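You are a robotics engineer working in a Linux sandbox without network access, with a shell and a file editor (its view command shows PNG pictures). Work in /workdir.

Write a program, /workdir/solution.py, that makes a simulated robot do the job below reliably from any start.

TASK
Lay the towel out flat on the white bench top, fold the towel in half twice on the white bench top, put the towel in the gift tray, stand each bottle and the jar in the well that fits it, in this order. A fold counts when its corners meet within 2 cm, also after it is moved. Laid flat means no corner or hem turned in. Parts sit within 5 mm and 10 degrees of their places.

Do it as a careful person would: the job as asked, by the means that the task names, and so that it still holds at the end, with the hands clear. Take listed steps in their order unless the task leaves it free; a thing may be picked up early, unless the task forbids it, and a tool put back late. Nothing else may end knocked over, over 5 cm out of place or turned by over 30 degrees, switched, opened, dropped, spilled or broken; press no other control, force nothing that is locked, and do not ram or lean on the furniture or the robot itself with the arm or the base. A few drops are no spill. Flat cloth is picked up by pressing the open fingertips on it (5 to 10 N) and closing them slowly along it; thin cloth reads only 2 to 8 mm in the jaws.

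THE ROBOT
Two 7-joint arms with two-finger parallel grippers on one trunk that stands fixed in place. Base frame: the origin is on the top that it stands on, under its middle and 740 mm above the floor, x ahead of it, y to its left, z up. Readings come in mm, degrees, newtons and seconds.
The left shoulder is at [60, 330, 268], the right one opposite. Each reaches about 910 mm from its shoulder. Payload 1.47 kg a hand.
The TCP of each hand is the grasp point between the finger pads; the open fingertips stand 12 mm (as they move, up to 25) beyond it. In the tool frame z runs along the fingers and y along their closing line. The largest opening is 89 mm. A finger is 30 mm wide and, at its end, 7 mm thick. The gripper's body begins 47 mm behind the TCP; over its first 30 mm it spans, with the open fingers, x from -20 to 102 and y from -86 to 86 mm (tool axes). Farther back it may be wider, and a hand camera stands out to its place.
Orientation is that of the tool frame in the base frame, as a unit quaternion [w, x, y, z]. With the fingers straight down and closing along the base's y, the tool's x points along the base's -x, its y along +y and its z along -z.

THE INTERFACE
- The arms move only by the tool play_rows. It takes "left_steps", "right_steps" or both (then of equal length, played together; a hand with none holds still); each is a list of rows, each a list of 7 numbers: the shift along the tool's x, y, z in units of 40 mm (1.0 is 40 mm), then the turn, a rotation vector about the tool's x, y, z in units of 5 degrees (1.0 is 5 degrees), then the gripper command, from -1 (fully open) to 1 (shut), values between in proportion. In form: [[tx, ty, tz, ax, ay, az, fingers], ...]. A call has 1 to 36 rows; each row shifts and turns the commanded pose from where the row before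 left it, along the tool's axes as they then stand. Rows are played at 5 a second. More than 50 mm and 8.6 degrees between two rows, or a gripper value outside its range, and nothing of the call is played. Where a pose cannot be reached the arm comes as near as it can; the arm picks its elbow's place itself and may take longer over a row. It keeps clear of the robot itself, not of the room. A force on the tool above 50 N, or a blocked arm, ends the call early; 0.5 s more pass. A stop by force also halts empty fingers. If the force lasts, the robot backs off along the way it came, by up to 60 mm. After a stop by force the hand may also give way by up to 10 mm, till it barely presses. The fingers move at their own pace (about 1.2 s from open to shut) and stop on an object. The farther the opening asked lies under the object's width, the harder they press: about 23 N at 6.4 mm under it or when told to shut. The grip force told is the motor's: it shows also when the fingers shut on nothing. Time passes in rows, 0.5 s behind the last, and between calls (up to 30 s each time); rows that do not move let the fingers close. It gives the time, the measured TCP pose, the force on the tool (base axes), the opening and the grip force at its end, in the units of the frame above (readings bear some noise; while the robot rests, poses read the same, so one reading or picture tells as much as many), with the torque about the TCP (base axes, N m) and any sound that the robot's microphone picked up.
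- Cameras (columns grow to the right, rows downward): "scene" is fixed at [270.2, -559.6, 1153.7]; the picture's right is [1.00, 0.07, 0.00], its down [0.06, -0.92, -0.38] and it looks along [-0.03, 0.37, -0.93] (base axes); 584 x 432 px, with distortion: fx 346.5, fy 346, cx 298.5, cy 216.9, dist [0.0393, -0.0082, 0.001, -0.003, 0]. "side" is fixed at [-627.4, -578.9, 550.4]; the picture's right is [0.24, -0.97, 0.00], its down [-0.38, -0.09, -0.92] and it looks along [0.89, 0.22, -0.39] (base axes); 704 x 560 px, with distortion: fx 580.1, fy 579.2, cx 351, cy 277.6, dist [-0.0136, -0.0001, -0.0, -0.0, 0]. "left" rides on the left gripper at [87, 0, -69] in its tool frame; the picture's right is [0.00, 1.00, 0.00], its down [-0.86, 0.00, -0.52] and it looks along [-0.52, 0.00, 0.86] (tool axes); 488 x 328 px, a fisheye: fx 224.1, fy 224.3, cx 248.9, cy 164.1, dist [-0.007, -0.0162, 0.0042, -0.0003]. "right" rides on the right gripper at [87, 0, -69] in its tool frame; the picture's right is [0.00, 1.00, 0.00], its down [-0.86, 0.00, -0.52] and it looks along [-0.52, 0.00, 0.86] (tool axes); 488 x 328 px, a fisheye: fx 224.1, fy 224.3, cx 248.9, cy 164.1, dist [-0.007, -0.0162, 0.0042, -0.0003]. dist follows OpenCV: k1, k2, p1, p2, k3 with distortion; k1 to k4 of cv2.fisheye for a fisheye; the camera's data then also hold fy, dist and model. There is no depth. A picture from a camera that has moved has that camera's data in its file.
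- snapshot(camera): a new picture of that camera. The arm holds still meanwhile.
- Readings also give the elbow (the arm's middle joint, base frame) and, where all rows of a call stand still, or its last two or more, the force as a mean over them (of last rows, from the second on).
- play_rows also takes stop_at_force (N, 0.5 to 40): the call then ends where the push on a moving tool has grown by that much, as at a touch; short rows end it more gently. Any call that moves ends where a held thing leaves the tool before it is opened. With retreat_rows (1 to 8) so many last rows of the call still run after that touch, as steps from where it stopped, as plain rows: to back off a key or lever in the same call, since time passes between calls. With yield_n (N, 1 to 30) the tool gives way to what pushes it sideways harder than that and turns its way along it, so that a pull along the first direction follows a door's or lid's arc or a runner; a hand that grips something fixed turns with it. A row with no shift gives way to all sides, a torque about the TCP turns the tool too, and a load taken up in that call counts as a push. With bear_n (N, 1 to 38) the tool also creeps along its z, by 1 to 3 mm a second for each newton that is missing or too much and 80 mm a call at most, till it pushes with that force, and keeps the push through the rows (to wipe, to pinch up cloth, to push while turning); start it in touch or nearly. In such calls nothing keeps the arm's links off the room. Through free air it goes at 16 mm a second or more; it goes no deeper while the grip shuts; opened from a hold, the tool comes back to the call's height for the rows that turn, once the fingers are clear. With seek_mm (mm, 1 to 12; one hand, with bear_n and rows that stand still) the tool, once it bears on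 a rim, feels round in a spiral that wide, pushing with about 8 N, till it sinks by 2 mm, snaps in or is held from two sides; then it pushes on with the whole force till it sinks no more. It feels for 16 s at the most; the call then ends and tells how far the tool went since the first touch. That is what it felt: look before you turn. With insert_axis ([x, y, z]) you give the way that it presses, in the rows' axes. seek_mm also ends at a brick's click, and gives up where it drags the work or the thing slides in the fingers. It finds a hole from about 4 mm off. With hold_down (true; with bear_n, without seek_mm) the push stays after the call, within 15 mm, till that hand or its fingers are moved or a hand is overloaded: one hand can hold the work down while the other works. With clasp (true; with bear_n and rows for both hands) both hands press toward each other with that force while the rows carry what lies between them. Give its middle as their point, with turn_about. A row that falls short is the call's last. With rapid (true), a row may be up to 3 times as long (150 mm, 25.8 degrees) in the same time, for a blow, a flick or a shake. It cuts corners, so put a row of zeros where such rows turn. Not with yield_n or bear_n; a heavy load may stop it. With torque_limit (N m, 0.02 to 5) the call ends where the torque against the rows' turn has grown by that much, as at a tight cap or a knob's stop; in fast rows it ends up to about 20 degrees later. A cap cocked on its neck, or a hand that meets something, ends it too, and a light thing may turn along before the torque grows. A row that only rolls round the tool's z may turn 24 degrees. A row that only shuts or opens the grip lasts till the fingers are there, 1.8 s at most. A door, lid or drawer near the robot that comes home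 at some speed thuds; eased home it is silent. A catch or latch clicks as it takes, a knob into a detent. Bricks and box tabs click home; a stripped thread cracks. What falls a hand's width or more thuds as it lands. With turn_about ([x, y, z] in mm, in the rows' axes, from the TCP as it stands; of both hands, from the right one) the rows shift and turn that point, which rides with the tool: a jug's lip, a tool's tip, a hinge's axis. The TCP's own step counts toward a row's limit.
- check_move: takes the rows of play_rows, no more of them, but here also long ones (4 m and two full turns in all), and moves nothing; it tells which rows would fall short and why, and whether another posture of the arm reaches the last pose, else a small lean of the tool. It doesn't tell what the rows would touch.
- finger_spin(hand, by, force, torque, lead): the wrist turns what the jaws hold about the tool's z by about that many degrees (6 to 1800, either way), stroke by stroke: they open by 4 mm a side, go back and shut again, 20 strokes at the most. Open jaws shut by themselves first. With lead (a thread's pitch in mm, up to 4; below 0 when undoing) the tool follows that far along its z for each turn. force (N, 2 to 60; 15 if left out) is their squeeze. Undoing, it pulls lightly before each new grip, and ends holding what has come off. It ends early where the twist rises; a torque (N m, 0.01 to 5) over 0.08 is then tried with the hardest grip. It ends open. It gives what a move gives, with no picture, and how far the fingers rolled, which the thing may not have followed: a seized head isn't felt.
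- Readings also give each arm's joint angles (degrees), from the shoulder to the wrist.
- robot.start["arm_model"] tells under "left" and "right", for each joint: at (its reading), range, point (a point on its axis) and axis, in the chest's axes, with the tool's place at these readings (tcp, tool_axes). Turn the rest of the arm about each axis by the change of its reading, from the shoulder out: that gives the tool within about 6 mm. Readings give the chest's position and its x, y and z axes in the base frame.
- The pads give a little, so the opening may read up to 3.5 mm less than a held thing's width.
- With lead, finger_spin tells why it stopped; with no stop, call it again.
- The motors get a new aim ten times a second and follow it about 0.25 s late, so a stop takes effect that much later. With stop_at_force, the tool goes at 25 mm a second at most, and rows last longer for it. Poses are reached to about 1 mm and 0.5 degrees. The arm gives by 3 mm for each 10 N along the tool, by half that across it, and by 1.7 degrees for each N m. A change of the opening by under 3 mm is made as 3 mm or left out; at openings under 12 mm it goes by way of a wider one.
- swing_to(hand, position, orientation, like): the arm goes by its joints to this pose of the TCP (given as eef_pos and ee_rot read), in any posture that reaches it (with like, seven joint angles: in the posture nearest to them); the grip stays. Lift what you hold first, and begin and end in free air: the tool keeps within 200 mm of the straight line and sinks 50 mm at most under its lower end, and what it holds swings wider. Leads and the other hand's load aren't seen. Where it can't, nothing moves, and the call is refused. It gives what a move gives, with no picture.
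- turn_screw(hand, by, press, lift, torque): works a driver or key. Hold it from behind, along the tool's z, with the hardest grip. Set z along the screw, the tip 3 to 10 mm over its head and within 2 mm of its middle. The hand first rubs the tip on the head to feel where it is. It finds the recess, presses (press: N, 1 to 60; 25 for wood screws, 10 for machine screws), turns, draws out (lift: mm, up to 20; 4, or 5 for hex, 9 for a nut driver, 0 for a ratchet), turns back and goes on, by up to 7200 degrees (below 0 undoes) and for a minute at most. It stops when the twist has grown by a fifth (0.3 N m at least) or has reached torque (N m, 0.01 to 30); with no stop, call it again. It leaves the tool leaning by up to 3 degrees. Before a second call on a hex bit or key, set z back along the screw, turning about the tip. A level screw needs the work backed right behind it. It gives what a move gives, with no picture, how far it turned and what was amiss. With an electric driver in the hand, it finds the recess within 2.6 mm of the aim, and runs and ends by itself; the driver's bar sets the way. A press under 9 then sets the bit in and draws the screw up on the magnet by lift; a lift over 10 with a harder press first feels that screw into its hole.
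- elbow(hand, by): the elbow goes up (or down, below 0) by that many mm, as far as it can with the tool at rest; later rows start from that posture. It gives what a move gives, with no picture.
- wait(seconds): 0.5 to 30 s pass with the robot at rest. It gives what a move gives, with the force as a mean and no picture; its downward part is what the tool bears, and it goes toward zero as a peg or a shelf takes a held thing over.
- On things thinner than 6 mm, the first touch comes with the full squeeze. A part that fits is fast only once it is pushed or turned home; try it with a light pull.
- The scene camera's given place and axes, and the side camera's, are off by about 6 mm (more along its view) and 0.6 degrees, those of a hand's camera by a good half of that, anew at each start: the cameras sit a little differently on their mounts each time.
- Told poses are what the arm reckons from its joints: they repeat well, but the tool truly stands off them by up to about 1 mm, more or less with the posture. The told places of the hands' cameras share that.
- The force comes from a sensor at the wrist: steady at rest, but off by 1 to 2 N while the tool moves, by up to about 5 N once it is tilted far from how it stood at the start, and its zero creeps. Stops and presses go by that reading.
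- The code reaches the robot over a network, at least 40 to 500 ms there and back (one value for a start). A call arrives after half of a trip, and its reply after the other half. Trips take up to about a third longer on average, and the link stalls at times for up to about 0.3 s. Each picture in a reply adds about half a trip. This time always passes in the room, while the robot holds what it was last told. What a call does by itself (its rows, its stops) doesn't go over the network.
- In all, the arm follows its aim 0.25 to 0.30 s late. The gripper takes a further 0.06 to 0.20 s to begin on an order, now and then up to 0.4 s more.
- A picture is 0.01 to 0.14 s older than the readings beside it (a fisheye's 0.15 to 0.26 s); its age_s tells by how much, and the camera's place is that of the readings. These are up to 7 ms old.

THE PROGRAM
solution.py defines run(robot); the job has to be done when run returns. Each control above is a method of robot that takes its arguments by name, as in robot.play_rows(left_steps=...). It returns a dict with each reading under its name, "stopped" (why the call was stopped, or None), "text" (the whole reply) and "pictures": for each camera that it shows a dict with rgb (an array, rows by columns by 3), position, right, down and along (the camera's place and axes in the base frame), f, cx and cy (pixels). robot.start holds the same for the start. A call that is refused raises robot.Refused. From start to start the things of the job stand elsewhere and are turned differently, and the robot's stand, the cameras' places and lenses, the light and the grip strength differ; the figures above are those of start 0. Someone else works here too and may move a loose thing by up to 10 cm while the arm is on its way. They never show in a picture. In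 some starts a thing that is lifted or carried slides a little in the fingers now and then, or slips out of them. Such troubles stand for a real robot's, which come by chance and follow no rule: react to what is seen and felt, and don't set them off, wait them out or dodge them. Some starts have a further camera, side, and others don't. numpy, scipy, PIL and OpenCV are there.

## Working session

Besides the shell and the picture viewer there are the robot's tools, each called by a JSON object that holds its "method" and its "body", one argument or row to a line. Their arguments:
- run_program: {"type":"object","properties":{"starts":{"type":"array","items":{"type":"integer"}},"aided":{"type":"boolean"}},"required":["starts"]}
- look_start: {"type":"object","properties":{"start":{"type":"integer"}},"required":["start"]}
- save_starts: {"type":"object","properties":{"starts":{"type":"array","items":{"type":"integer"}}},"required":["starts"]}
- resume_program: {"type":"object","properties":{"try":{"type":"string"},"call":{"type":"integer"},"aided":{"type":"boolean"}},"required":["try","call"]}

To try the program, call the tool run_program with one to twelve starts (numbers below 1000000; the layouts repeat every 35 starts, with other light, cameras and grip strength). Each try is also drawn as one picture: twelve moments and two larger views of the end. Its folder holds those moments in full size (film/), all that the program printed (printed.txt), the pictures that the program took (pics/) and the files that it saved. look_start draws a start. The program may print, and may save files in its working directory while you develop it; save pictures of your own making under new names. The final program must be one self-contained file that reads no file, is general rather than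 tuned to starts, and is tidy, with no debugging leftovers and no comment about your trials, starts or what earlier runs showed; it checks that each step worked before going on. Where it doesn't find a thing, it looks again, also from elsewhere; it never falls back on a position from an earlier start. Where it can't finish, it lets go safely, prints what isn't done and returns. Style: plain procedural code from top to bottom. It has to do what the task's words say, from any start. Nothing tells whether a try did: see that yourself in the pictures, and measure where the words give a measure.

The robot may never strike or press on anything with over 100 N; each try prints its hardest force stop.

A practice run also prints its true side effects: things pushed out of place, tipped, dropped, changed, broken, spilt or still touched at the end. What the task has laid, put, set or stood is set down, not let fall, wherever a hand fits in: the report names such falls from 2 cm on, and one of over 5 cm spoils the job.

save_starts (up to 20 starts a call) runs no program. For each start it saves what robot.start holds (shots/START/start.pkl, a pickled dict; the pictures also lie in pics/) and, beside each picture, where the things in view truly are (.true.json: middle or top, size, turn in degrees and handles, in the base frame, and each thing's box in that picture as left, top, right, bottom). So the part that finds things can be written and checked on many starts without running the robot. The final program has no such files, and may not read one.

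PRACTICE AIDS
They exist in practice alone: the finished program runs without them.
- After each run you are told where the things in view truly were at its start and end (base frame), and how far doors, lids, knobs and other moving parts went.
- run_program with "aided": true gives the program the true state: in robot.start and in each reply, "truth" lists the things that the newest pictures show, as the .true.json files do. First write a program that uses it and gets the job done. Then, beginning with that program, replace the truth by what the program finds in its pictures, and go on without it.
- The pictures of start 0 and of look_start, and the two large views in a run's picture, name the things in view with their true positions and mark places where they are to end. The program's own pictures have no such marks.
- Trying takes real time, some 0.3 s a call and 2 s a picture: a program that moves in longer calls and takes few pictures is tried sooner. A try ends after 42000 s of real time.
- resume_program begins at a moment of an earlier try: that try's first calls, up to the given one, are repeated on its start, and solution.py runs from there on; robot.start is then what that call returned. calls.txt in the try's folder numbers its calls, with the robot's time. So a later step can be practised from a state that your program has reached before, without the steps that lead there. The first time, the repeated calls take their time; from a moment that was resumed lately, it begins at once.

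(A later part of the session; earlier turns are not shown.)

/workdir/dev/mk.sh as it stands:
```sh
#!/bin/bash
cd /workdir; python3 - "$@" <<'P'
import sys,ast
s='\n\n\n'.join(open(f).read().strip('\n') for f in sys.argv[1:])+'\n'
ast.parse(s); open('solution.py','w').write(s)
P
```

```bash
cd /workdir && sed -n 1021,1520p solution.py
```

```text
    steps = np.linspace(start, [*top[:2], frame[2]], 5)[1:]
    return frame, joined([side_by_side(step, 0, span, top[2], yaws) for step in steps]), way


def aloft():
    """The frame across which two hands hold the towel up to pull it taut."""
    frame = place_for(TOWEL_LONG, TOWEL_SHORT)
    return np.array([*to_base(frame, -100, 0), frame[2]])


def plan_two_hands(a, b):
    """The best way for two hands to take these corners and hold them up side by side, or None."""
    frame, plans = place_for(TOWEL_LONG, TOWEL_SHORT), []
    for corners in ({"left": a, "right": b}, {"left": b, "right": a}):
        line = heading(corners["left"]["tip"] - corners["right"]["tip"])
        if abs(wrap(line - 90)) > 105:
            continue
        turn = wrap(frame[2] + 90 - line)
        leans = {hand: wrap(corners[hand]["inward"] - line - 90 - 90 * SIDE[hand]) for hand in HANDS}
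        for pair in itertools.product(*(tip_grips(hand, corners[hand]) for hand in HANDS)):
            grips = dict(zip(HANDS, pair))
            span = np.linalg.norm(pair[0][:2] - pair[1][:2])
            middle = (pair[0][:2] + pair[1][:2]) / 2
            yaws = {hand: grips[hand][3] + turn - frame[2] + np.clip(leans[hand], -45, 45) - leans[hand]
                    for hand in HANDS}
            steps = []
            for part in (0.25, 0.5, 0.75, 1):
                here = np.array([*(middle + part * (aloft()[:2] - middle)), line - 90 + part * turn])
                steps.append(side_by_side(here, 0, span - 10, 30 + 460 * min(1, 0.15 + part), yaws))
                for hand in HANDS:
                    steps[-1][hand][3] = grips[hand][3] + part * (frame[2] + yaws[hand] - grips[hand][3])
            lift, taut = joined(steps), side_by_side(aloft(), 0, 420, 490, yaws)
            laid = max(way_margin(laying_way(frame, 410, TOWEL_SHORT, trail, yaws, 0)) for trail in (1, -1))
            margin = min(way_margin({hand: [grips[hand], *lift[hand], taut[hand]] for hand in HANDS}), laid + 60,
                         *(grip_margin(hand, grips[hand]) for hand in HANDS))
            trail = 1 if leans["left"] > leans["right"] else -1
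            plans.append((min(margin, 25) + min(laid, 25) - abs(turn) / 20, margin, grips, lift, yaws, trail))
    best = max(plans, key=lambda plan: plan[0], default=None)
    return best[2:] if best and best[1] > 0 and best_route(best[2], 130)[0] > 10 else None


def pull_taut(frame, z, yaws):
    """Move the hands apart until the cloth between them is taut. Returns how far apart they are then."""
    def tension():
        return (force_on("right") - force_on("left"))[:2] @ direction(frame[2] + 90) / 2

    known["reading"] = known["robot"].wait(seconds=0.5)
    slack = tension()
    for _ in range(4):
        stopped = move(joined([side_by_side(frame, 0, 505, z, yaws)]), step=10, stop_at_force=2.0)
        known["reading"] = known["robot"].wait(seconds=0.5)
        if not stopped or not holding(HANDS) or tension() - slack > 0.7:
            break
    span = np.linalg.norm(pose_of("left")[:2] - pose_of("right")[:2])
    return span - 4 - 4 * max(tension() - slack, 0)


def spread_with_two_hands(grips, lift, yaws, trail):
    """Hang the towel taut between two points and lay it down. Returns where it lies, if it was held to the end."""
    if not pinch(grips):
        return put_down(HANDS)
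    go(lift)
    span = pull_taut(aloft(), lift["left"][-1][2], yaws) if holding(HANDS) else 0
    if not holding(HANDS):
        return put_down(HANDS)
    size = ((TOWEL_SHORT, TOWEL_LONG), (TOWEL_LONG, TOWEL_SHORT), (TOWEL_DIAGONAL, 225))[np.digitize(span, (320, 440))]
    frame, over, way = plan_laying(aloft(), span, size, trail, yaws)
    if min(way_margin(over), way_margin(way)) < -5:
        return put_down(HANDS)
    go({hand: over[hand] + way[hand][:1] * 5 for hand in HANDS}, step=30)
    go(way, step=30)
    kept = holding(HANDS)
    let_go(HANDS)
    if kept:
        return {"centre": frame[:2], "axis": frame[2] + (90 if span > 320 else 0),
                "held": [way[hand][-1][:2] for hand in HANDS], "span": span}


def edge_between(a, b):
    """'long' or 'short' if two corners look like the ends of that edge of the towel, else None."""
    gap = b["tip"] - a["tip"]
    length = np.linalg.norm(gap)
    aims = [max((way @ unit(gap) * sign, run) for run, way in corner["edges"]) for corner, sign in ((a, 1), (b, -1))]
    aligned = [cosine > 0.96 for cosine, _ in aims]
    seen = sum(run for cosine, run in aims if cosine > 0.96)
    if all(aligned) or seen > 0.55 * length:
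        if TOWEL_SHORT + 35 < length < TOWEL_LONG + 25:
            return "long"
        if abs(length - TOWEL_SHORT) < 35:
            return "short"
    return None


def ranked_pairs(corners, last):
    """Pairs of corners, the most promising first."""
    pairs = []
    for a, b in itertools.combinations(corners, 2):
        edge = edge_between(a, b)
        length = np.linalg.norm(a["tip"] - b["tip"])
        worth = {"long": 3.0, "short": 1.2, None: 0.2 if length > TOWEL_LONG + 25 else 0.5 + length / 600}[edge]
        if last and last["span"] and (a["held"] and b["held"] or edge == "short" and last["span"] < 320):
            worth *= 0.05
        elif last and last["span"] > TOWEL_LONG and not a["held"] and not b["held"]:
            worth *= 0.2
        pairs.append((worth * a["trust"] * b["trust"], a, b))
    return sorted(pairs, key=lambda pair: -pair[0])


def off_the_rim(point):
    """How far a point, in the bay or outside the tray, is from the tray's rim and its block of wells."""
    along, across = to_frame(known["tray"], point)
    inside = min(BAY_END - BAY_ALONG - abs(along - BAY_ALONG), RIM_INSIDE - abs(across))
    return max(inside, abs(along) - TRAY_SHAPE[0] / 2, abs(across) - TRAY_SIDE)


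def lies_flat(towel):
    """Whether the towel lies flat on the bench, clear of the tray and with nothing turned in."""
    tips = np.array([corner["tip"] for corner in corners_of(towel) if abs(corner["angle"] - 90) < 25], np.float32)
    if len(tips) != 4 or not towel["whole"] or min(map(off_the_rim, towel["outline"][::3])) <= 0:
        return False
    sides = np.linalg.norm(np.roll(tips, -1, 0) - tips, axis=1)
    wanted = np.roll([TOWEL_LONG, TOWEL_SHORT] * 2, int(sides[0] < sides[1]))
    astray = max(abs(cv2.pointPolygonTest(tips, tuple(point), True)) for point in towel["outline"][::5])
    return abs(sides / wanted - 1).max() < 0.05 and astray < 12 and towel["area"] > 0.95 * TOWEL_LONG * TOWEL_SHORT


def fetch(towel, attempt):
    """Lift a towel whose corners cannot be taken, as in the tray, by any part and heap it on the free bench."""
    outline, goal = towel["outline"], place_for(TOWEL_LONG, TOWEL_SHORT)
    inside = towel["centre"] + np.concatenate([part * (outline[::40] - towel["centre"]) for part in (0.3, 0.6, 0.85)])
    options = []
    for hand, point in itertools.product(HANDS, inside):
        grip = pose(point, TOUCH_Z + 15, bearing(hand, point) + wrap(37 * attempt) / 3)
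        heap = to_base(goal, -40, 100 * SIDE[hand])
        way = [at_height(grip, 420), pose(heap, 420, grip[3]), pose(heap, 90, grip[3])]
        margin = min(way_margin({hand: [grip, *way]}), off_the_rim(point) - 40)
        options.append((min(margin, 20) - np.linalg.norm(point - towel["centre"]) / 20, margin, hand, grip, way))
    _, margin, hand, grip, way = max(options, key=lambda option: option[0])
    if margin < -15:
        raise Trouble("no part of the towel is within reach")
    if pinch({hand: grip}, 56):
        go({hand: way}, step=35)
    let_go([hand])


def spread_once(towel, last, attempt):
    """Take the best two corners, or else the best one, and spread the towel from them."""
    corners = corners_of(towel)
    for corner in corners:
        corner["held"] = bool(last) and any(np.linalg.norm(corner["tip"] - p) < 50 for p in last["held"])
        corner["trust"] = max(corner["likeness"], 0.35 * (corner["held"] and corner["angle"] < 135))
    for worth, a, b in ranked_pairs(corners, last)[:6]:
        plan = plan_two_hands(a, b) if worth > 0.06 else None
        if plan:
            return spread_with_two_hands(*plan)
    for corner in corners:
        corner["worth"] = corner["likeness"] * (0.3 if corner["held"] else 1) + (150 - corner["angle"]) / 600
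    middle = {"tip": towel["centre"], "inward": 37.0 * attempt, "worth": 0}
    for corner in sorted(corners + [middle], key=lambda c: -c["worth"]):
        margin, hand, grip, way = plan_one_hand(corner)
        if margin > 0 and best_route({hand: grip}, 130)[0] > 10:
            return spread_with_one_hand(hand, grip, way)
    return fetch(towel, attempt)


def lay_flat():
    """Spread the towel until it lies flat where both hands can fold it. Returns the plan for that fold."""
    last = None
    for attempt in range(14):
        towel = look_at_towel(last["centre"], last["axis"]) if last else look_at_towel()
        if lies_flat(towel) and plan_first_fold(towel["outline"]):
            outline = measure_towel(towel)
            plan = None if outline is None else plan_first_fold(outline)
            if plan:
                return plan
            last = None
        else:
            last = spread_once(towel, last, attempt)
    raise Trouble("the towel would not lie flat")


# ---------------------------------------------------------------- the first fold
# The towel is lifted by its long middle line and laid down as a strip, open side toward the robot. The strip's right
# end comes to lean against the tray's rim, where it can be taken by its faces for the second fold.

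CREASE_INSET = 20.0     # how far inside the cloth's edge a hand takes the crease
TILT = 35.0
SKEW = 8.0              # the turn of the jaws at the pinch, which keeps the far right corner from arching
OVERHANG = 19.0         # how far beyond the rim's inner face the strip's end is held when it is let go


def measure_towel(towel):
    """A towel's outline, corrected by a view from the opposite side, which cancels the camera's offset on its mount."""
    yaws = [pose_of(towel["hand"])[3] + 180 + turn for turn in (0, 20, -20)]
    pic = look_down(towel["centre"], towel["picture"]["position"][2], yaws, [towel["hand"]])[1]
    other = towel_in(pic, towel["centre"])
    if other is None or np.linalg.norm(other["centre"] - towel["centre"]) > 25:
        return None
    return towel["outline"] + ((other["centre"] - towel["centre"]) / 2 if other["whole"] else 0)


def middle_line(outline):
    """The frame and the length of the line that joins the middles of the towel's short edges."""
    axis, ends = long_axis(outline), []
    for end in (1, -1):
        corners = [outline[(outline @ (end * direction(axis) + direction(axis + side))).argmax()] for side in (90, -90)]
        ends.append(outline[np.linalg.norm(outline - np.mean(corners, axis=0), axis=1).argmin()])
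    return np.array([*np.mean(ends, axis=0), heading(ends[0] - ends[1]) - 90]), np.linalg.norm(ends[0] - ends[1])


def on_crease(frame, along, z, hold, tilt=0.0):
    """Poses of both hands on a line across a frame: wrists splayed apart, fingers tilted toward the far side."""
    poses = side_by_side(frame, along - 25 * np.sin(np.radians(tilt)), hold["span"], z, hold["yaws"])
    for hand in HANDS:
        sense = np.sin(np.radians(hold["yaws"][hand]))
        poses[hand][4:] = -hold["splay"] * SIDE[hand] * sense, -tilt * sense
        poses[hand][:2] += SIDE[hand] * 25 * np.sin(np.radians(hold["splay"])) * direction(frame[2] + 90)
    return poses


def drawn_back(p, distance, upward=0.0):
    """A pose moved back along its fingers, and along its closing line toward the upper finger."""
    axes = tool_axes(p[3:])
    return np.array([*(p[:3] - distance * axes[:, 2] + upward * np.sign(axes[2, 1]) * axes[:, 1]), *p[3:]])


def crease_holds(frame, span):
    """The ways in which two hands can take the ends of the line across a frame's middle."""
    for flip, splay, *cameras in itertools.product((0, 180), (0, 8, 16, -8, -16), (90, -90), (-90, 90)):
        turned = np.array([*frame[:2], wrap(frame[2] + flip)])
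        if abs(turned[2]) < 115:
            yaws = {hand: unwound(hand, to_base(turned, 0, SIDE[hand] * span / 2), turned[2] + yaw) - turned[2]
                    for hand, yaw in zip(HANDS, cameras)}
            yield {"frame": turned, "span": span, "splay": splay, "yaws": yaws}


def folding_way(hold, target):
    """Lift the crease until both halves hang, carry it to the target, lay the halves down together and draw back.

    The hems first sweep the bench almost level, which turns them all the same way. The hands' tilt takes up the
    length by which the upper half would otherwise overhang the lower. The right hand stays higher by the rim.
    """
    half = TOWEL_SHORT / 2
    steps = ((half + 50, half + 54, 10), (half + 50, half + 34, 24), (half - 30, half - 14, 24), (25, 48, 24),
             (0, TOUCH_Z + 7, 24))
    down = []
    for back, z, higher in steps:
        down.append(on_crease(target, half / 2 - back - 20, z, hold, -TILT))
        down[-1]["right"][2] += higher
    clear = {hand: drawn_back(p, 50, 10) for hand, p in down[-1].items()}
    return joined([on_crease(hold["frame"], 0, half + 65, hold), *down, clear, on_crease(target, half / 2, 160, hold)])


def plan_first_fold(outline):
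    """The hold and the way that fold a flat towel onto the rim, or None if the hands cannot do it from there."""
    frame, length = middle_line(outline)
    tray, plans = known["tray"], []
    for hold in crease_holds(frame, length - 2 * CREASE_INSET):
        taking = way_margin(joined([on_crease(hold["frame"], 0, TOUCH_Z, hold)]))
        for along in range(-60, 61, 15) if taking > 0 else ():
            target = np.array([*to_base(tray, along, RIM_INSIDE - OVERHANG + length / 2), tray[2]])
            way = folding_way(hold, target)
            margin = min(taking, way_margin(way))
            plans.append((min(margin, 20) - abs(hold["splay"]) / 3 - abs(along + 30) / 15, margin, hold, way))
    best = max(plans, key=lambda plan: plan[0], default=None)
    return best[2:] if best and best[1] > 0 else None


def open_over_lower_finger(hands, gap):
    """Open tilted hands so that the lower finger stays where it is."""
    wider = {hand: np.array([0.3, 0.6, 1, 1, 1]) * (gap - gap_of(hand)) for hand in hands}
    play({hand: np.array([drawn_back(pose_of(hand), 0, more / 2) for more in wider[hand]]) for hand in hands},
         {hand: gap_of(hand) + wider[hand] for hand in hands})


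def look_from_right(point, height, z):
    """The towel's outline at the height z, seen by the right hand from above a point, as (along, across) the tray."""
    pic = look_down(point, height, [known["tray"][2]], ["right"])[1]
    if to_frame(known["tray"], point)[1] < 150:
        follow_tray(pic)
    towel = towel_in(pic, point, 450, z)
    return np.empty((0, 2)) if towel is None else np.column_stack(to_frame(known["tray"], towel["outline"]))


def strip_is_even(outline):
    """Whether an outline, in the tray's frame, is that of a towel whose long edges lie on each other."""
    if not len(outline) or abs(np.ptp(outline[:, 1]) - TOWEL_LONG) > 35:
        return False
    stations = outline[:, 1].max() - np.arange(20, 300, 20)
    widths = [np.ptp(outline[abs(outline[:, 1] - station) < 3, 0]) for station in stations]
    return TOWEL_SHORT / 2 - 12 < min(widths) and max(widths) < TOWEL_SHORT / 2 + 11


def fold_first(hold, way):
    """Fold the flat towel into a strip. Returns how far along the tray it lies, or None if it came out wrong."""
    grips = on_crease(hold["frame"], 0, TOUCH_Z + 6, hold)
    if not pinch({hand: grip + [0, 0, 0, SKEW, 0, 0] for hand, grip in grips.items()}, 50):
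        return put_down(HANDS)
    go({hand: way[hand][:2] + way[hand][2:3] * 4 for hand in HANDS}, step=28)
    go({hand: way[hand][3:6] for hand in HANDS}, step=48)
    open_over_lower_finger(HANDS, 24)
    go({hand: way[hand][6:] for hand in HANDS}, step=25)
    middle = (way["left"][-1][:2] + way["right"][-1][:2]) / 2 - TOWEL_SHORT / 4 * direction(known["tray"][2])
    outline = look_from_right(middle, 400, 6.0)
    return outline[:, 0].mean() if strip_is_even(outline) else None


# ---------------------------------------------------------------- the second fold

LEAD = (-2.0, 8.0)      # how far the upper half is laid beyond the lower, as the bend and the tray's rim draw it back
END_HELD = (67.0, -17.0)    # where the fingertips hold the strip's end, from its open corner
GATHER_GAP = 80.0
TIPS_BEYOND = 15.5      # how far the fingertips stand beyond the TCP at that opening


def in_tray(along, across, turn):
    return np.array([*to_base(known["tray"], along, across), known["tray"][2] + turn])


def jaws_at(along, across, z, tilt=0.0):
    """The right hand's pose with its shut fingertips at a point in the tray's frame, tilted to point to the right."""
    tray, lean = known["tray"], np.radians(tilt)
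    return pose(to_base(tray, along, across + 25 * np.sin(lean)), z + 25 * np.cos(lean), tray[2], 0, -tilt)


def press_and_slide(frames, z):
    """Rest the open right fingertips lightly on the cloth, at the height z, and slide it through these frames."""
    way = [pose(frame, z + TIPS_BEYOND, frame[2]) for frame in frames]
    way = [p + [0, 0, 0, unwound("right", way[-1], way[-1][3]) - way[-1][3], 0, 0] for p in way]
    travel({"right": at_height(way[0], 130)}, {"right": GATHER_GAP}, 130)
    go({"right": [at_height(way[0], way[0][2] + 25)]})
    go({"right": way[:1] + way + way[-1:] * 2 + [at_height(way[-1], way[-1][2] + 20)]}, step=8)
    go({"right": [at_height(way[-1], 150)]})


def end_on_rim(along):
    """Slide the strip until its end stands up against the rim. Returns how far along the tray it lies, or None."""
    for _ in range(5):
        outline = look_from_right(to_base(known["tray"], along + 30, RIM_INSIDE - 10), 320, TRAY_HEIGHT + 10)
        sides = outline[abs(outline[:, 1] - RIM_INSIDE - 40) < 10, 0]
        if not len(sides) or np.ptp(sides) < 100:
            return None
        along = (sides.min() + sides.max()) / 2 + 1.5
        overhang = RIM_INSIDE - np.median(outline[(abs(outline[:, 0] - along) < 20) & (outline[:, 1] < 200), 1])
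        if overhang < 13:
            return along if overhang > -12 else None
        press_and_slide([in_tray(along, 300 + shift, 90) for shift in (0, overhang - 11)], 9)
    return None


def take_end(along):
    """Close the fingers on the strip's upright end, just above the rim. True if both layers are held."""
    grip = jaws_at(along, TRAY_SIDE + 1, TRAY_HEIGHT + 3)
    travel({"right": at_height(grip, 130)}, {"right": 64}, 130)
    go({"right": [grip]}, step=20)
    play({"right": np.tile(grip, (16, 1))}, {"right": np.concatenate([np.linspace(64, 0, 11), np.zeros(5)])})
    if gap_of("right") > 3.8:
        return True
    let_go(["right"])
    return False


def landing_way(along, across, tilt):
    """The way down that lays the strip's held end at a point in the tray's frame, and the way out from under it."""
    down = [jaws_at(along, across - back, z, tilt + more) for back, z, more in
            ((190, 205, 30), (100, 125, 20), (45, 70, 10), (15, 38, 0), (0, 24, 0))]
    out = [drawn_back(down[-1], 20, -2), drawn_back(down[-1], 45, -2)]
    return down, out + [jaws_at(along, across, 130)]


def plan_landing(along, far_end):
    """How near to the tray the strip's far end has to be drawn for the hand to reach it, and the hand's tilt there."""
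    options = [(across, tilt) for across in np.arange(far_end, 345, -15) for tilt in (40, 30, 20)]
    return max(options, key=lambda option: 20 * min(way_margin({"right": sum(landing_way(along, *option), [])}), 12)
               + option[0] + 6 * option[1])


def fold_second(along):
    """Turn the strip's right end over onto its left end. Returns the packet's rough middle, or None if that failed."""
    for _ in range(3):
        along = end_on_rim(along)
        if along is None:
            return None
        if take_end(along):
            break
    else:
        return None
    far_end, tilt = plan_landing(along, RIM_INSIDE + TOWEL_LONG - 30)
    lift = [jaws_at(along, RIM_INSIDE + 15, 70), jaws_at(along, min(RIM_INSIDE + 50, far_end - 300), 125)]
    go({"right": lift + [jaws_at(along, far_end - back, 205) for back in (315, 264, 230, 230)]}, step=25)
    towel = towel_in(picture("right"), to_base(known["tray"], along, far_end - 60), 200, 6.0)
    if towel is None or not holding(["right"]):
        return put_down(["right"])
    outline = np.column_stack(to_frame(known["tray"], towel["outline"]))
    outline = outline[outline[:, 1] > outline[:, 1].max() - 40]
    tip = outline[(outline @ [-1, 1]).argmax()] + END_HELD + LEAD
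    down, out = landing_way(*tip, tilt)
    go({"right": down[:2]}, step=25)
    go({"right": down[2:]}, step=15)
    open_over_lower_finger(["right"], 20)
    go({"right": out[:2]}, step=12)
    go({"right": out[2:]}, step=30)
    return to_base(known["tray"], tip[0], tip[1] - TOWEL_LONG / 4)


# ---------------------------------------------------------------- putting the towel in the tray
# The layers of a packet shift if it hangs. So it is drawn low over the rim by its closed corner, with all its free
# edges trailing, and is then turned in the bay. A packet's frame points to its hems; its open side is on the left.

GATHER_INSET = 44.0     # how far from both creases the packet is gathered
BULGE = 2.0             # how far the creases' bulge moves the middle of a packet's outline from the cloth's own middle
PACKET_TOP = 22.0       # the height to which the fingertips press the packet in the tray


def look_at_packet(point, toward, z, slack=13):
    """The frame of the twice folded towel near a point, or None if its outline is not a packet's, within a slack.

    The frame points to the end that lies in the direction toward.
    """
    for _ in range(3):
        pic = look_down(point, 330, [toward + turn for turn in (90, -90)], ["right"])[1]
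        towel = towel_in(pic, point, 330, z)
        if towel is None or towel["whole"] and np.linalg.norm(towel["centre"] - point) < 40:
            break
        point = towel["centre"]
    if towel is None:
        return None
    if to_frame(known["tray"], point)[1] < TRAY_SIDE:
        follow_tray(pic)
    middle, sides, _ = cv2.minAreaRect(towel["outline"].astype(np.float32))
    centre = (middle + towel["centre"]) / 2
    misfit = abs(np.sort(sides) - [TOWEL_SHORT / 2 + 5, TOWEL_LONG / 2]).max()
    neat = misfit < slack and towel["area"] > 0.7 * np.prod(sides)
    return np.array([*centre, toward + wrap(2 * (long_axis(towel["outline"]) - toward)) / 2]) if neat else None


def gather(grip):
    """Press the open fingertips on several layers of cloth and close them slowly. True if all layers are held."""
    travel({"right": at_height(grip, 130)}, {"right": GATHER_GAP}, 130)
    go({"right": [at_height(grip, 60)]})
    move({"right": [grip]}, step=10)
    openings = np.concatenate([np.full(4, GATHER_GAP), np.linspace(GATHER_GAP, 0, 14), np.zeros(2)])
    play({"right": np.tile(pose_of("right"), (len(openings), 1))}, {"right": openings}, bear_n=7)
    return gap_of("right") > 11


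def smooth_out():
    """Spread the fingers again, pressing lightly, which flattens what they gathered, and lift them."""
    wide = GATHER_GAP - 4
    openings = np.concatenate([np.zeros(3), np.linspace(gap_of("right"), wide, 12), np.full(2, wide)])
    play({"right": np.tile(pose_of("right"), (len(openings), 1))}, {"right": openings}, bear_n=5)
    go({"right": [at_height(pose_of("right"), 150)]}, step=20)


def draw_into_tray(packet):
    """Draw the packet over the rim until it lies aslant in the bay. True if it was held to the end."""
    point = to_base(packet, GATHER_INSET - TOWEL_LONG / 4, GATHER_INSET - TOWEL_SHORT / 4 - 2)
    if not gather(pose(point, 36, unwound("right", point, packet[2] - 135))):
        smooth_out()
        return False
    held, goal = pose_of("right"), to_base(known["tray"], -48, -30)
    run, turn = np.linalg.norm(goal - held[:2]), unwound("right", goal, heading(goal - held[:2]) + 20) - held[3]
    steps = (run - 27, 35, 0.15), (run - 67, 50, 0.4), (92, 50, 0.85), (17, 30, 1), (0, 10, 1)
    go({"right": [pose(goal + left * unit(held[:2] - goal), held[2] + lift, held[3] + part * turn)
                  for left, lift, part in steps]}, step=15)
    kept = gap_of("right") > 8
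    smooth_out()
    return kept


def centre_in_bay(allowances):
    """Slide the packet toward the bay's middle, once for each allowance that it exceeds. Returns its frame, or None."""
    for allowed in (*allowances, np.inf):
        packet = look_at_packet(in_tray(BAY_ALONG, 0, 0)[:2], known["tray"][2], PACKET_TOP, 18)
        goal = in_tray(BAY_ALONG - BULGE, -BULGE, 0)
        if packet is None or max(np.linalg.norm(packet[:2] - goal[:2]), abs(packet[2] - goal[2]) / 2.5) < allowed:
            return packet
        press_and_slide([packet, goal], PACKET_TOP)


def turn_in_tray():
    """Turn the packet until its hems face the wells and slide it to the bay's middle. Returns its frame, or None."""
    packet = look_at_packet(in_tray(BAY_ALONG, 35, 0)[:2], known["tray"][2] + 55, PACKET_TOP + 8, 30)
    if packet is None:
        return None
    press_and_slide([packet - [0, 0, 90], in_tray(BAY_ALONG - BULGE, -BULGE, -93)], PACKET_TOP)
    return centre_in_bay((1.5, 1.5, 2, 2.5, 3))


def towel_still_in_place():
    return centre_in_bay((4, 2, 3)) is not None


def stagger_in(pic, packet, z):
    """How far apart a packet's corners are: those that stand out in its outline and the top one, found by its hems."""
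    towel, top = towel_in(pic, to_base(packet, TOWEL_LONG / 4, TOWEL_SHORT / 4), 110, z), []
    if towel is None:
        return np.inf
    outline, light = np.column_stack(to_frame(packet, towel["outline"])), np.log(balanced(pic).sum(-1) + 0.1)
    tips, depths = [outline[(outline @ direction(angle)).argmax()] for angle in (45, 20, 70)], np.arange(0, 45, 0.5)
```

```bash
cd /workdir && sed -n 1521,2030p solution.py
```

```text
    for k, inward in enumerate(-np.eye(2)):
        hem = outline[(abs(tips[0][1 - k] - outline[:, 1 - k] - 35) < 17) & (abs(tips[0][k] - outline[:, k]) < 25)]
        if len(hem) < 10:
            return np.inf
        lines = hem[:, None] + depths[:, None] * inward
        profile = sample(pic, light, to_base(packet, lines[..., 0], lines[..., 1]), z).mean(0)
        step = gaussian_filter1d(np.gradient(profile) - median_filter(np.gradient(profile), 25), 2)
        top.append(hem[:, k].mean() - depths[(step > 0.01) & (step == maximum_filter1d(step, 9))].max(initial=0))
    return pdist([top, *tips]).max()


def corners_meet(packet, z):
    """Whether a packet's layers end together at its open corner, seen from close above it."""
    corner = to_base(packet, TOWEL_LONG / 4, TOWEL_SHORT / 4)
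    return stagger_in(look_down(corner, 210, [packet[2] + turn for turn in (135, -45)], ["right"])[1], packet, z) < 17


def pack_towel():
    """Lay the towel flat, fold it twice and put it in the tray. True if every step came out right."""
    along = fold_first(*lay_flat())
    point = None if along is None else fold_second(along)
    for _ in range(3):
        packet = None if point is None else look_at_packet(point, known["tray"][2] + 90, 15.0)
        if packet is None or not corners_meet(packet, 22.0):
            return False
        if draw_into_tray(packet):
            packet = turn_in_tray()
            return packet is not None and corners_meet(packet, 27.0)
    return False


# ---------------------------------------------------------------- finding the containers

PIVOT = (23.0, 36.0)    # the point of a leaning container that is over its well's middle: from its foot, and its height


def well_of(name):
    return np.array([*to_base(known["tray"], *known["wells"][name]), known["tray"][2] + 90])


def floors_under(name, point):
    """The heights on which a container may rest at a point: its well, the bench, or else the block, towel or bay."""
    along, across = to_frame(known["tray"], point)
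    if np.linalg.norm(point[:2] - well_of(name)[:2]) < 6:
        return [TRAY_FLOOR]
    if abs(along) > TRAY_SHAPE[0] / 2 + 10 or abs(across) > TRAY_SIDE + 10:
        return [0.0]
    return [TRAY_HEIGHT] if along > BAY_END else [TRAY_HEIGHT, TRAY_FLOOR + 2]


def leaning(name, cap):
    """The state of a container that leans out of its well with its cap over a point, or None if that is too far."""
    kind, off = CONTAINERS[name], cap[:2] - well_of(name)[:2]
    sine = np.linalg.norm(off) / (kind["height"] - kind["skirt"] / 2 - PIVOT[0])
    if sine > 1.1:
        return None
    return {"frame": np.array([*cap[:2], heading(off)]), "floor": TRAY_HEIGHT, "lying": 0,
            "lean": np.degrees(np.arcsin(min(sine, 0.8)))}


def container_in(pic, name, near, floors):
    """A container's state, or None: its frame, the height it rests on, its width and tilt if it lies, or its lean."""
    for floor in floors:
        frame = cap_in(pic, name, near, 200, floor)
        if frame is not None:
            return {"frame": frame, "floor": floor, "lying": 0}
    cap = cap_in(pic, name, near, 30, TRAY_FLOOR, rough=True)
    frame = tilted_jar_in(pic, cap) if name == "jar" and cap is not None else None
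    if frame is not None:
        return leaning(name, cap) or {"frame": frame, "floor": floors[0], "lying": 46, "tilt": 50}
    frame, width = lying_in(pic, name, near, 200, floors[0])
    if width:
        return {"frame": frame, "floor": floors[0], "lying": width, "tilt": 90}
    return None if cap is None else leaning(name, cap)


def stands_upright(pic, name, found):
    """Whether a picture from aside puts a container's cap at the same place, as it does only at the height assumed."""
    seen = cap_in(pic, name, found["frame"][:2], 40, found["floor"])
    return found["floor"] <= TRAY_FLOOR if seen is None else np.linalg.norm((seen - found["frame"])[:2]) < 5


def look_at_container(name, point):
    """How a container near a point stands or lies, seen from close above it, or None. Its neighbours are noted too."""
    for _ in range(3):
        aside = leaning(name, point) and look_at_tray()
        floors, yaws = floors_under(name, point), bearing("right", point) + np.arange(-150, 151, 30)
        pic = look_down(point[:2], floors[0] + CONTAINERS[name]["height"] + 200, yaws, ["right"])[1]
        for other, found in known["containers"].items():
            if other != name and not found["lying"] and not found["floor"]:
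                seen = cap_in(pic, other, found["frame"][:2], 130)
                if seen is not None and np.linalg.norm(seen[:2] - pic["position"][:2]) < 170:
                    found["frame"] = seen
        found = container_in(pic, name, point[:2], floors)
        if not found:
            return None
        if np.linalg.norm(found["frame"][:2] - point[:2]) < 20 and floors_under(name, found["frame"]) == floors:
            if not aside or found["lying"] or found["floor"] == TRAY_FLOOR and in_its_well(name):
                return found
            states = (container_in(pic, name, point[:2], [floor]) for floor in floors)
            upright = (state for state in states if state and not state["lying"] and stands_upright(aside, name, state))
            return next(upright, None) or leaning(name, found["frame"])
        point = found["frame"]
    return None


def container_guesses(name):
    """Places where a container may be: where it was, then what the fixed camera and views from above show."""
    if name in known["containers"]:
        yield known["containers"][name]["frame"]
    for view in None, (0, -200), None, (0, 60), (-220, -130), (170, -150), None, (-220, 60), (0, 350), (-420, -130):
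        if view is None:
            pic, point, half = picture("scene"), known["bench"][:2], 760
        else:
            point, half = to_base(known["tray"], *view), 330
            pic = look_down(point, 430, bearing("right", point) + np.arange(-120, 121, 40), ["right"])[1]
        yield cap_in(pic, name, point, half, rough=True)
        yield lying_in(pic, name, point, half)[0]


def find_container(name):
    """Note how a container stands or lies. False if it is not to be seen."""
    for guess in container_guesses(name):
        found = None if guess is None else look_at_container(name, guess)
        if found:
            known["containers"][name] = found
            return True
    known["containers"].pop(name, None)
    return False


def in_its_well(name):
    found = known["containers"].get(name)
    return bool(found) and found["floor"] == TRAY_FLOOR and not found["lying"]


# ---------------------------------------------------------------- planning how to take a container
# A plan has the grip, the width between the jaws, how far the container reaches under the TCP (hold) and round it, the
# hand's turn at the well (seat) and a spare pose on the bench. With no seat, it is set down there to be taken anew.

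HAND_RISE = 120.0       # a hand raised by this much from a grip passes over the containers
CARRY_FOOT = 44.0       # the height of a carried container's foot, unless another is in its way
LANE = 145.0            # how far from the tray's middle line containers are carried past it
JAW_PLAY = 16.0         # how much wider than a container the jaws are opened
RIGHTING = (-25, 65)    # the hand's pitch when it takes a lying container and when it has stood it up


def hand_points(gap):
    """Points all over the fingers, their links, the body, the camera and the wrist, in the tool frame."""
    boxes = [(-15, 15, gap / 2, gap / 2 + 12, -15, 25), (-16, 16, gap / 2, gap / 2 + 28, -47, -15),
             (-20, 20, 0, 86, -77, -47), (20, 102, 0, 30, -90, -47), (-45, 45, 0, 45, -280, -77)]
    points = np.array([point for box in boxes for point in itertools.product(
        *(np.linspace(low, high, min(int((high - low) / 15) + 2, 7)) for low, high in zip(box[::2], box[1::2])))])
    return np.vstack([points, points * [1, -1, 1]])


def off_the_column(p, radius=260):
    """A pose of the right hand, moved forward if it is nearer to its column than this."""
    x, y = SHOULDER["right"][:2]
    return np.array([max(p[0], x + np.sqrt(radius ** 2 - (p[1] - y) ** 2)), *p[1:]]) if abs(p[1] - y) < radius else p


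def others_than(name):
    """The other containers as upright cylinders: middle, radius and the height of the top."""
    for other, found in known["containers"].items():
        sizes = CONTAINERS[other]["body"][0], CONTAINERS[other]["height"]
        breadth, height = sizes[::-1] if found["lying"] else sizes
        if other != name:
            yield found["frame"][:2], breadth / 2 + 2, found["floor"] + height


def margin_at(name, p, width):
    """How far the right hand, open round a container, stays from the limits of reach, the tray and the others."""
    above, points = at_height(p, p[2] + HAND_RISE), p[:3] + hand_points(width + JAW_PLAY) @ tool_axes(p[3:]).T
    along, across = to_frame(known["tray"], points)
    off_tray = np.max([abs(along) - TRAY_SHAPE[0] / 2, abs(across) - TRAY_SIDE, points[:, 2] - TRAY_HEIGHT], axis=0)
    sideways = abs(np.sin(np.radians(p[3] - bearing("right", p))))
    return min(way_margin({"right": [p, above, off_the_column(above)]}),
               np.linalg.norm(p[:2] - SHOULDER["right"][:2]) - 90 - 65 * sideways, 5 * off_tray.min(),
               *(np.maximum(np.linalg.norm(points[:, :2] - middle, axis=1) - radius, points[:, 2] - top).min()
                 for middle, radius, top in others_than(name)))


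def free_spot(name):
    """A frame beside the tray, near a container, at which the hand can both take it lying and stand it up."""
    def worth(frame):
        room = [margin_at(name, pose(frame, 38, frame[2], pitch), 46) for pitch in RIGHTING]
        room += [np.linalg.norm(frame[:2] - middle) - radius - 60 for middle, radius, _ in others_than(name)]
        return min(20, *room) - np.linalg.norm(frame[:2] - known["containers"][name]["frame"][:2]) / 40

    points = [to_base(known["tray"], along, across)
              for across in (-185, 220, 320) for along in (-100, -30, 40, 110, 220)]
    frames = [np.array([*point, bearing("right", point) + turn]) for point in points for turn in (105, -105)]
    return max(frames, key=worth)


def over_well(well, turn, hold, pitch):
    return pose(well, TRAY_FLOOR + hold, unwound("right", well, well[2] + turn), pitch)


def plans_for_standing(name):
    def width_at(turn):
        return kind["body"][0] if is_round(name) else abs(direction(turn)) @ kind["body"][1::-1]

    kind, found, well, spot = CONTAINERS[name], known["containers"][name], well_of(name), free_spot(name)
    point = found["frame"][:2]
    for pitch in (0, -12, 12, -24, 24, -33):
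        hold = kind["grip"] + 15 * abs(np.sin(np.radians(pitch)))
        seats = {turn: margin_at(name, over_well(well, turn, hold, pitch), width_at(turn))
                 for turn in range(0, 360, 15 if is_round(name) else 90)}
        spare = max((pose(spot, hold, bearing("right", spot) + turn, pitch) for turn in (0, 45, -45, 90, -90)),
                    key=lambda p: min(margin_at(name, p, 46), 15))
        for turn in range(0, 360, 15):
            grip = pose(point, found["floor"] + hold, unwound("right", point, found["frame"][2] + turn), pitch)
            margin = margin_at(name, grip, width_at(turn))
            cost = abs(pitch) / 5 + width_at(turn) / 6 + abs(grip[3] - bearing("right", point)) / 100
            plan = {"grip": grip, "width": width_at(turn), "hold": hold, "round": 24, "spare": spare}
            yield {**plan, "margin": margin, "cost": cost + 40, "seat": None}
            if turn in seats:
                seat = max((other for other in seats if is_round(name) or (other - turn) % 180 == 0),
                           key=lambda other: min(seats[other], 15) - abs(wrap(2 * other)) / 90
                           - abs(unwound("right", well, well[2] + other) - grip[3]) / 200)
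                yield {**plan, "margin": min(margin, seats[seat]), "cost": cost, "seat": seat}


def plans_for_lying(name):
    """Plans that stand a lying container up or, where there is no room for that, lay it down on the free bench.

    A round one in the bay rolls down beside the towel, where only upright fingers get deep enough.
    """
    kind, found, spot = CONTAINERS[name], known["containers"][name], free_spot(name)
    frame, height = found["frame"], max(32, kind["body"][1] / 2 + 14)
    sunk = is_round(name) and found["tilt"] == 90 and len(floors_under(name, frame)) > 1
    hands = [(0, 0), (180, 0)] if sunk else [(0, RIGHTING[0]), *itertools.product((0, 180), (0, 15, -15))]
    for (turn, pitch), off in itertools.product(hands, (0, 20, -20)):
        if abs(off) < kind["height"] / 4:
            righting = turn == 0 and pitch + found["tilt"] <= RIGHTING[1]
            point, z = to_base(frame, off + 10 * righting, 0), 0.88 * found["floor"] + height - 4 * sunk
            grip = pose(point, z, unwound("right", point, frame[2] + turn), pitch)
            spare = pose(spot, kind["height"] / 2 + off + 10, spot[2], pitch + found["tilt"]) if righting \
                else pose(spot, height, unwound("right", spot, spot[2] + turn), pitch)
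            yield {"grip": grip, "width": found["lying"], "hold": max(spare[2], height), "round": 70, "spare": spare,
                   "seat": None, "margin": margin_at(name, grip, found["lying"]), "cost": abs(off) / 4 - 30 * righting}


def plans_for_leaning(name):
    """Plans that take a container out of the well in which it leans and stand it upright on the free bench."""
    kind, found, spot = CONTAINERS[name], known["containers"][name], free_spot(name)
    toward, (up, out) = found["frame"][2], (kind["grip"] - PIVOT[0]) * direction(found["lean"])
    point = well_of(name)[:2] + out * direction(toward)
    for (turn, sense), part in itertools.product(((0, 1), (180, -1)), (0, 0.5, 1)):
        grip = pose(point, PIVOT[1] + up, unwound("right", point, toward + turn), -sense * part * found["lean"])
        spare = pose(spot, kind["grip"], unwound("right", spot, spot[2] + turn), grip[4] + sense * found["lean"])
        yield {"grip": grip, "width": kind["body"][0], "hold": kind["grip"] + 10, "round": 50, "spare": spare,
               "seat": None, "margin": margin_at(name, grip, kind["body"][0]), "cost": -5 * part}


def has_fallen(name):
    return bool(known["containers"][name]["lying"] or "lean" in known["containers"][name])


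def plans_for(name):
    """The plans by which a container can be taken, the best first."""
    found = known["containers"][name]
    planner = plans_for_lying if found["lying"] else plans_for_leaning if "lean" in found else plans_for_standing
    plans = [plan for plan in planner(name) if plan["margin"] > -5]
    return sorted(plans, key=lambda plan: plan["cost"] - min(plan["margin"], 15))


def readiness(name):
    """0 if a container cannot be taken, 1 if it must be set aside, 2 if it can go to its well, 3 if it has fallen."""
    return max((3 if has_fallen(name) else 1 + (plan["seat"] is not None) for plan in plans_for(name)), default=0)


# ---------------------------------------------------------------- standing the containers in their wells

def still_held(name):
    return gap_of("right") > max(CONTAINERS[name]["body"][1] - 5, known["gap"]["right"] + 2)


def cap_depth(pic, name):
    """How far under the TCP a picture shows the lower edge of a held container's cap. Sliding makes it grow."""
    kind, hand = CONTAINERS[name], pose_of("right")
    depths = kind["grip"] + kind["skirt"] - kind["height"] + np.arange(-6, 40, 0.5)
    face = np.tile(to_base(hand[[0, 1, 3]], kind["cap"][0] / 2, np.arange(-6, 7)), (len(depths), 1, 1))
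    colour = sample(pic, tint(pic, kind["colour"]), face, hand[2] - depths[:, None, None]).max(1)
    ended = colour < 0.35 * np.maximum.accumulate(colour) - 0.05
    return depths[ended].min(initial=depths[-1])


def take_container(name, plans):
    """Grip a container by the first of these plans that the arm can follow, and lift it. Returns that plan, or None."""
    kind, found = CONTAINERS[name], known["containers"][name]
    for plan in plans[:12]:
        grip = plan["grip"]
        hover, above = at_height(grip, found["floor"] + kind["height"] + 48), at_height(grip, grip[2] + HAND_RISE)
        travel({"right": off_the_column(above)}, {"right": WIDEST})
        if reachable("right", [above, hover, grip]):
            break
    else:
        raise Trouble(f"the {name} is out of reach")
    go({"right": [above, hover]})
    top = found["floor"] + kind["height"]
    taken = has_fallen(name) or cap_colour(picture("right"), name, grid(found["frame"], 8, 2), top).mean() > 0.7
    if taken:
        go({"right": [hover] * 2}, {"right": plan["width"] + JAW_PLAY})
        move({"right": [grip]}, step=10, stop_at_force=3)
        taken = pose_of("right")[2] < grip[2] + 8
    if taken:
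        set_fingers({"right": kind["body"][1] - 7}, 6)
        taken = still_held(name) and (plan["seat"] is None or abs(gap_of("right") - plan["width"] + 1) < 4)
        if not taken:
            set_fingers({"right": plan["width"] + JAW_PLAY}, 3)
    held = pose_of("right")
    if taken:
        cap = cap_depth(picture("right"), name)
        go({"right": [at_height(held, held[2] + 20)]}, step=15)
        return {**plan, "ahead": to_frame(held[[0, 1, 3]], found["frame"])[0], "cap": cap}
    go({"right": [at_height(held, above[2]), off_the_column(above)]}, step=25)
    return None


def carry(name, plan, stops):
    """Carry a container through these poses, no higher than it and the hand need to pass over the other containers."""
    way = in_rows({"right": [pose_of("right")] * 2 + stops}, 25)["right"]
    load = np.column_stack([plan["round"] * direction(np.arange(0, 360, 30)).T, np.full(12, -plan["hold"])])
    heights = np.full(len(way), plan["hold"] + CARRY_FOOT)
    for k, p in enumerate(way):
        points = np.vstack([hand_points(plan["width"]) @ tool_axes(p[3:]).T, load, load * [0.5, 0.5, 1]])
        for middle, radius, top in others_than(name):
            near = points[np.linalg.norm(p[:2] + points[:, :2] - middle, axis=1) < radius + 12]
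            heights[k] = max(heights[k], top + 15 - near[:, 2].min(initial=np.inf))
    way[:, 2] = maximum_filter1d(heights, 3)
    go({"right": list(way)}, step=26)


def way_round_tray(goal):
    """The right hand's stops on its way to a pose beyond the wells: off its column, then along the tray's side."""
    tray, start = known["tray"], pose_of("right")
    along, across = to_frame(tray, start)
    if along < -TRAY_SHAPE[0] / 2 and abs(across) < LANE:
        beside = pose(to_base(tray, -140, LANE * np.sign(across - to_frame(tray, SHOULDER["right"])[1])), *start[2:])
        start = beside if way_margin({"right": [start, off_the_column(beside)]}) > 0 else start
    start = off_the_column(start)
    along, across = to_frame(tray, start)
    corner = pose(to_base(tray, WELLS_ALONG + 70, LANE * np.sign(across)), *goal[2:])
    needed = abs(across) > 90 and along < WELLS_ALONG + 60 and way_margin({"right": [corner]}) > 5
    return [start, corner, goal] if needed else [start, goal]


def held_as_taken(pic, name, plan):
    return still_held(name) and cap_depth(pic, name) < plan["cap"] + 6


def look_at_well(name, plan):
    """Carry a container past the tray's end and see that its well is where it was. False if it slid on the way."""
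    for _ in range(3):
        well = well_of(name)
        view = over_well(well, plan["seat"], plan["hold"] + CARRY_FOOT, plan["grip"][4])
        camera = view[:3] + tool_axes(view[3:]) @ CAMERA_ON_TOOL
        ahead = (camera[2] - TRAY_HEIGHT) * np.tan(np.radians(view[4] - 8))
        view[:2] += well[:2] - camera[:2] - ahead * direction(view[3])
        view[:2] += 75 * np.sin(np.radians(known["tray"][2] - view[3])) * direction(view[3] + 90)
        views = [view + part * np.array([*(well[:2] - view[:2]), 0, 0, 0, 0]) for part in (0, 0.3, 0.6, 1)]
        carry(name, plan, way_round_tray(next((p for p in views if way_margin({"right": [p]}) > 5), views[-1])))
        pic = picture("right")
        if not held_as_taken(pic, name, plan):
            return False
        seen = well_in(pic, name)
        if seen is not None and np.linalg.norm(seen[:2] - well[:2]) < 4.5:
            break
        go({"right": [at_height(pose_of("right"), 260)]}, step=25)
        frame = tray_in(picture("right"), known["tray"][:2], 330)
        known["tray"] = search_tray() if frame is None else frame
    return True


def seat_container(name, plan):
    """Lower a held container into its well, feeling for it if need be. True if it went in; it is then let go."""
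    if not look_at_well(name, plan):
        return False
    seated, tray = over_well(well_of(name), plan["seat"], plan["hold"], plan["grip"][4]), known["tray"]
    seated[:2] -= plan["ahead"] * direction(seated[3])
    beyond = to_frame(tray, pose_of("right"))[0] - WELLS_ALONG
    carry(name, plan, [pose(seated[:2] + off * direction(tray[2]), *seated[2:]) for off in (beyond, min(beyond, 30))])
    if not held_as_taken(picture("right"), name, plan):
        return False
    carry(name, plan, [seated])
    if still_held(name):
        move({"right": [at_height(seated, seated[2] - 4)]}, step=4, stop_at_force=3)
    if 8 < pose_of("right")[2] - seated[2] < 24 and held_as_taken(picture("right"), name, plan):
        down = -tool_axes(seated[3:])[2]
        play({"right": np.tile(pose_of("right"), (5, 1))}, bear_n=8, seek_mm=4, insert_axis=down.tolist())
    if not still_held(name) or pose_of("right")[2] > seated[2] + 8:
        return False
    known["containers"][name] = {"frame": well_of(name), "floor": TRAY_FLOOR, "lying": 0}
    set_fingers({"right": gap_of("right") + JAW_PLAY}, 4)
    return True


def set_aside(name, plan):
    """Set a held container down on the free bench."""
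    spare = plan["spare"]
    carry(name, plan, [off_the_column(pose_of("right")), spare])
    if still_held(name):
        move({"right": [at_height(spare, spare[2] - 12)]}, step=5, stop_at_force=3)
        known["containers"][name] = {"frame": spare[[0, 1, 3]], "floor": 0.0, "lying": 0}
        set_fingers({"right": gap_of("right") + JAW_PLAY}, 4)


def transfer(name, plans):
    """Take a container, bring it to its well or else to the free bench, and raise the hand. True if it was taken."""
    plan = take_container(name, plans)
    if plan and plan["seat"] is None:
        set_aside(name, plan)
    elif plan and not seat_container(name, plan) and still_held(name):
        set_aside(name, {**plan, "hold": plan["hold"] + 30})
    go({"right": [at_height(pose_of("right"), max(pose_of("right")[2], 190))]}, step=25)
    return plan is not None


def draw_from_tray(name):
    """Press the shut fingertips on a container that lies against the tray and draw it away."""
    found = known["containers"][name]
    along, across = to_frame(known["tray"], found["frame"])
    beside = abs(across) - TRAY_SIDE > abs(along) - TRAY_SHAPE[0] / 2
    away = known["tray"][2] + (90 * np.sign(across) if beside else 90 - 90 * np.sign(along))
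    point = found["frame"][:2] - 8 * direction(away)
    top = max((pose(point, 80, unwound("right", point, away + turn)) for turn in (0, 180)),
              key=lambda p: margin_at(name, p, 0))
    if way_margin({"right": [top]}) < 0:
        raise Trouble(f"the {name} is out of reach")
    travel({"right": at_height(top, SAFE_Z)}, {"right": 0})
    go({"right": [top]}, step=25)
    move({"right": [at_height(top, 45)]}, step=5, stop_at_force=2)
    top = pose_of("right")
    move({"right": [top, top, pose(point + 45 * direction(away), *top[2:])]}, step=5, bear_n=3)
    go({"right": [at_height(pose_of("right"), SAFE_Z)]}, step=25)


def stand_containers():
    """Stand the containers in their wells, if possible in an order in which none passes over a tall one."""
    look_at_tray()
    for name in reversed(CONTAINERS):
        find_container(name)
    misses = dict.fromkeys(CONTAINERS, 0)
    for _ in range(20):
        waiting = [name for name in CONTAINERS
                   if name in known["containers"] and not in_its_well(name) and misses[name] < 3]
        if not waiting:
            break
        name = max(waiting, key=readiness)
        if not find_container(name) or in_its_well(name):
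            continue
        plans = plans_for(name)
        misses[name] = 0 if plans and transfer(name, plans) else misses[name] + 1
        if not plans and known["containers"][name]["lying"] and not known["containers"][name]["floor"]:
            draw_from_tray(name)
        find_container(name)
    missing = [name for name in CONTAINERS if not in_its_well(name)]
    if missing:
        raise Trouble(f"not in its well: the {' and the '.join(missing)}")
    return True


# ---------------------------------------------------------------- the job

def clear_hands():
    """Set down whatever the hands still hold, and park them. Returns what went wrong, or None."""
    try:
        for hand in HANDS:
            if gap_of(hand) > known["gap"][hand] + 1.2:
                move({hand: [at_height(pose_of(hand), TOUCH_Z + 8)]}, step=10, stop_at_force=4)
                set_fingers({hand: min(gap_of(hand) + 30, WIDEST)}, 4)
        make_room(30)
        move({hand: [raised(hand, pose_of(hand), SAFE_Z)] for hand in HANDS}, step=25)
        travel({})
    except (Trouble, known["robot"].Refused) as trouble:
        return str(trouble)
    return None


def see_through(step, tries):
    """Repeat a step until it has worked, clearing the hands after any trouble. Returns what went wrong, or None."""
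    for _ in range(tries):
        try:
            if step():
                return None
            problem = "it did not come out right"
        except (Trouble, ValueError, known["robot"].Refused) as trouble:
            problem = str(trouble)
            clear_hands()
    return problem


def run(robot):
    known.clear()
    known.update(robot=robot, reading=robot.start, gap=dict.fromkeys(HANDS, WIDEST), places={}, mount={}, missed=[],
                 containers={})
    steps = [("finding the tray", survey, 2), ("folding the towel into the tray", pack_towel, 6),
             ("standing the bottles and the jar in their wells", stand_containers, 3),
             ("keeping the towel folded and in its place", towel_still_in_place, 2)]
    for k, (_, step, tries) in enumerate(steps):
        problem = see_through(step, tries)
        if problem:
            print(f"Not done: {'; '.join(later[0] for later in steps[k:])} ({problem}).")
            break
    problem = clear_hands()
    if problem:
        print(f"The hands could not be parked ({problem}).")
```

```bash
cd /workdir && sed -n 1,40p tools/fuzz.py; nproc; (timeout 400 python tools/fuzz.py 240 8 9 2>&1 | tail -20); cat dev/conly.py; cat /tmp/t3.py; cat tools/brief.sh; dev/mk.sh src/p*.py dev/hooks.py dev/conly.py
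```

```text
exec(open('/workdir/tools/common.py').read())
import traceback,collections,time
P={}; G={}; worst=collections.defaultdict(list)
def pose_of(h): return P[h].copy()
def gap_of(h): return max(G[h],3.0)
def keep_elbow_in(h): pass
def unwind(h): pass
def picture(c): return {'position':np.array([0,0,490.])}
def where(): return '>'.join(f.name for f in traceback.extract_stack()[1:-2] if f.name not in('go','move','play'))
def play(rows,gaps=None,**o):
    left,right=(rows.get(h,pose_of(h)) for h in HANDS)
    if hand_clearance(left,right)<min(5,hand_clearance(pose_of('left'),pose_of('right'))-2): raise Trouble('meet '+where()+' %.0f'%hand_clearance(left,right))
    for h,r in rows.items():
        for nm,f,lim in(('reach',reach_margin,-8),('room',room_margin,-8)):
            m=f(h,r)
            if m<lim: k=np.argmin([f(h,q) for q in r]); worst[nm,h,where()].append((round(m),np.int32(r[k]).tolist()))
        P[h]=r[-1].copy(); G[h]=np.broadcast_to((gaps or {}).get(h,known['gap'][h]),len(r))[-1]; known['gap'][h]=G[h]
def pull_taut(frame,z,yaws):
    span=max(rng.choice([235,410,495]),np.linalg.norm(P['left'][:2]-P['right'][:2])); move(joined([side_by_side(frame,0,span,z,yaws)])); return span
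_mr=make_room; used=collections.Counter()
def make_room(*a):
    b={h:pose_of(h) for h in HANDS}; _mr(*a)
    if any((b[h]!=P[h]).any() for h in HANDS): used[tray]+=1
TR=[(360,-600,0),(360,-400,0),(360,-300,0),(360,-250,0),(360,-200,0),(360,-150,0),(310,-550,0),(260,-500,0),(607,-382,45),(537,-311,45)]
for i in map(int,sys.argv[2:]):
    tray=TR[i]; rng=np.random.default_rng(i); t0=time.time(); worst.clear(); n=0
    known.clear(); known.update(places={},tray=np.array(tray,float),missed=[],gap=dict.fromkeys(HANDS,WIDEST),robot=type('R',(),{'Refused':KeyError})); known['bench']=np.array([*to_base(tray,-40,350),tray[2]])
    for h in HANDS: P[h]=parked(h); G[h]=WIDEST
    def rp():
        while True:
            p=np.array([rng.uniform(80,700),rng.uniform(-450,600)])
            if bench_margin(p[None],60)>0: return p
    while time.time()-t0<float(sys.argv[1]):
        try:
            a,b=[{'tip':rp(),'inward':rng.uniform(-180,180)} for _ in range(2)]
            d=np.linalg.norm(a['tip']-b['tip'])
            if rng.random()<0.6:
                if not 90<d<520: continue
                s=rng.choice([-1,1]); a['inward']=heading(b['tip']-a['tip'])+s*45+rng.normal(0,25); b['inward']=heading(a['tip']-b['tip'])-s*45+rng.normal(0,25)
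                plan=plan_two_hands(a,b)
2
def pack_towel(): return True
TRIES=2
TRIES=4
#!/bin/bash
cd /workdir; for d in runs/$1_*; do echo "== $d spreads $(grep -c 'look area' $d/log.txt) wall $(grep -o "wall \[.*\]" $d/joints.txt | tr -d 'wal[],' | awk 'BEGIN{a=999}{if($1<a)a=$1;if($2<a)a=$2}END{print a}')"; grep -E "stagger|False|Trouble|Error|STOP|SHORT|ASIDE|DRAW|fetch|end None|WOUND|NOT reach" $d/log.txt | grep -vE "look area|raise Trouble" | sed 's/np.float64//g; s/, /,/g; s/; the commanded.*//; s/stopped in //' | cut -c1-${W:-130}; done
```

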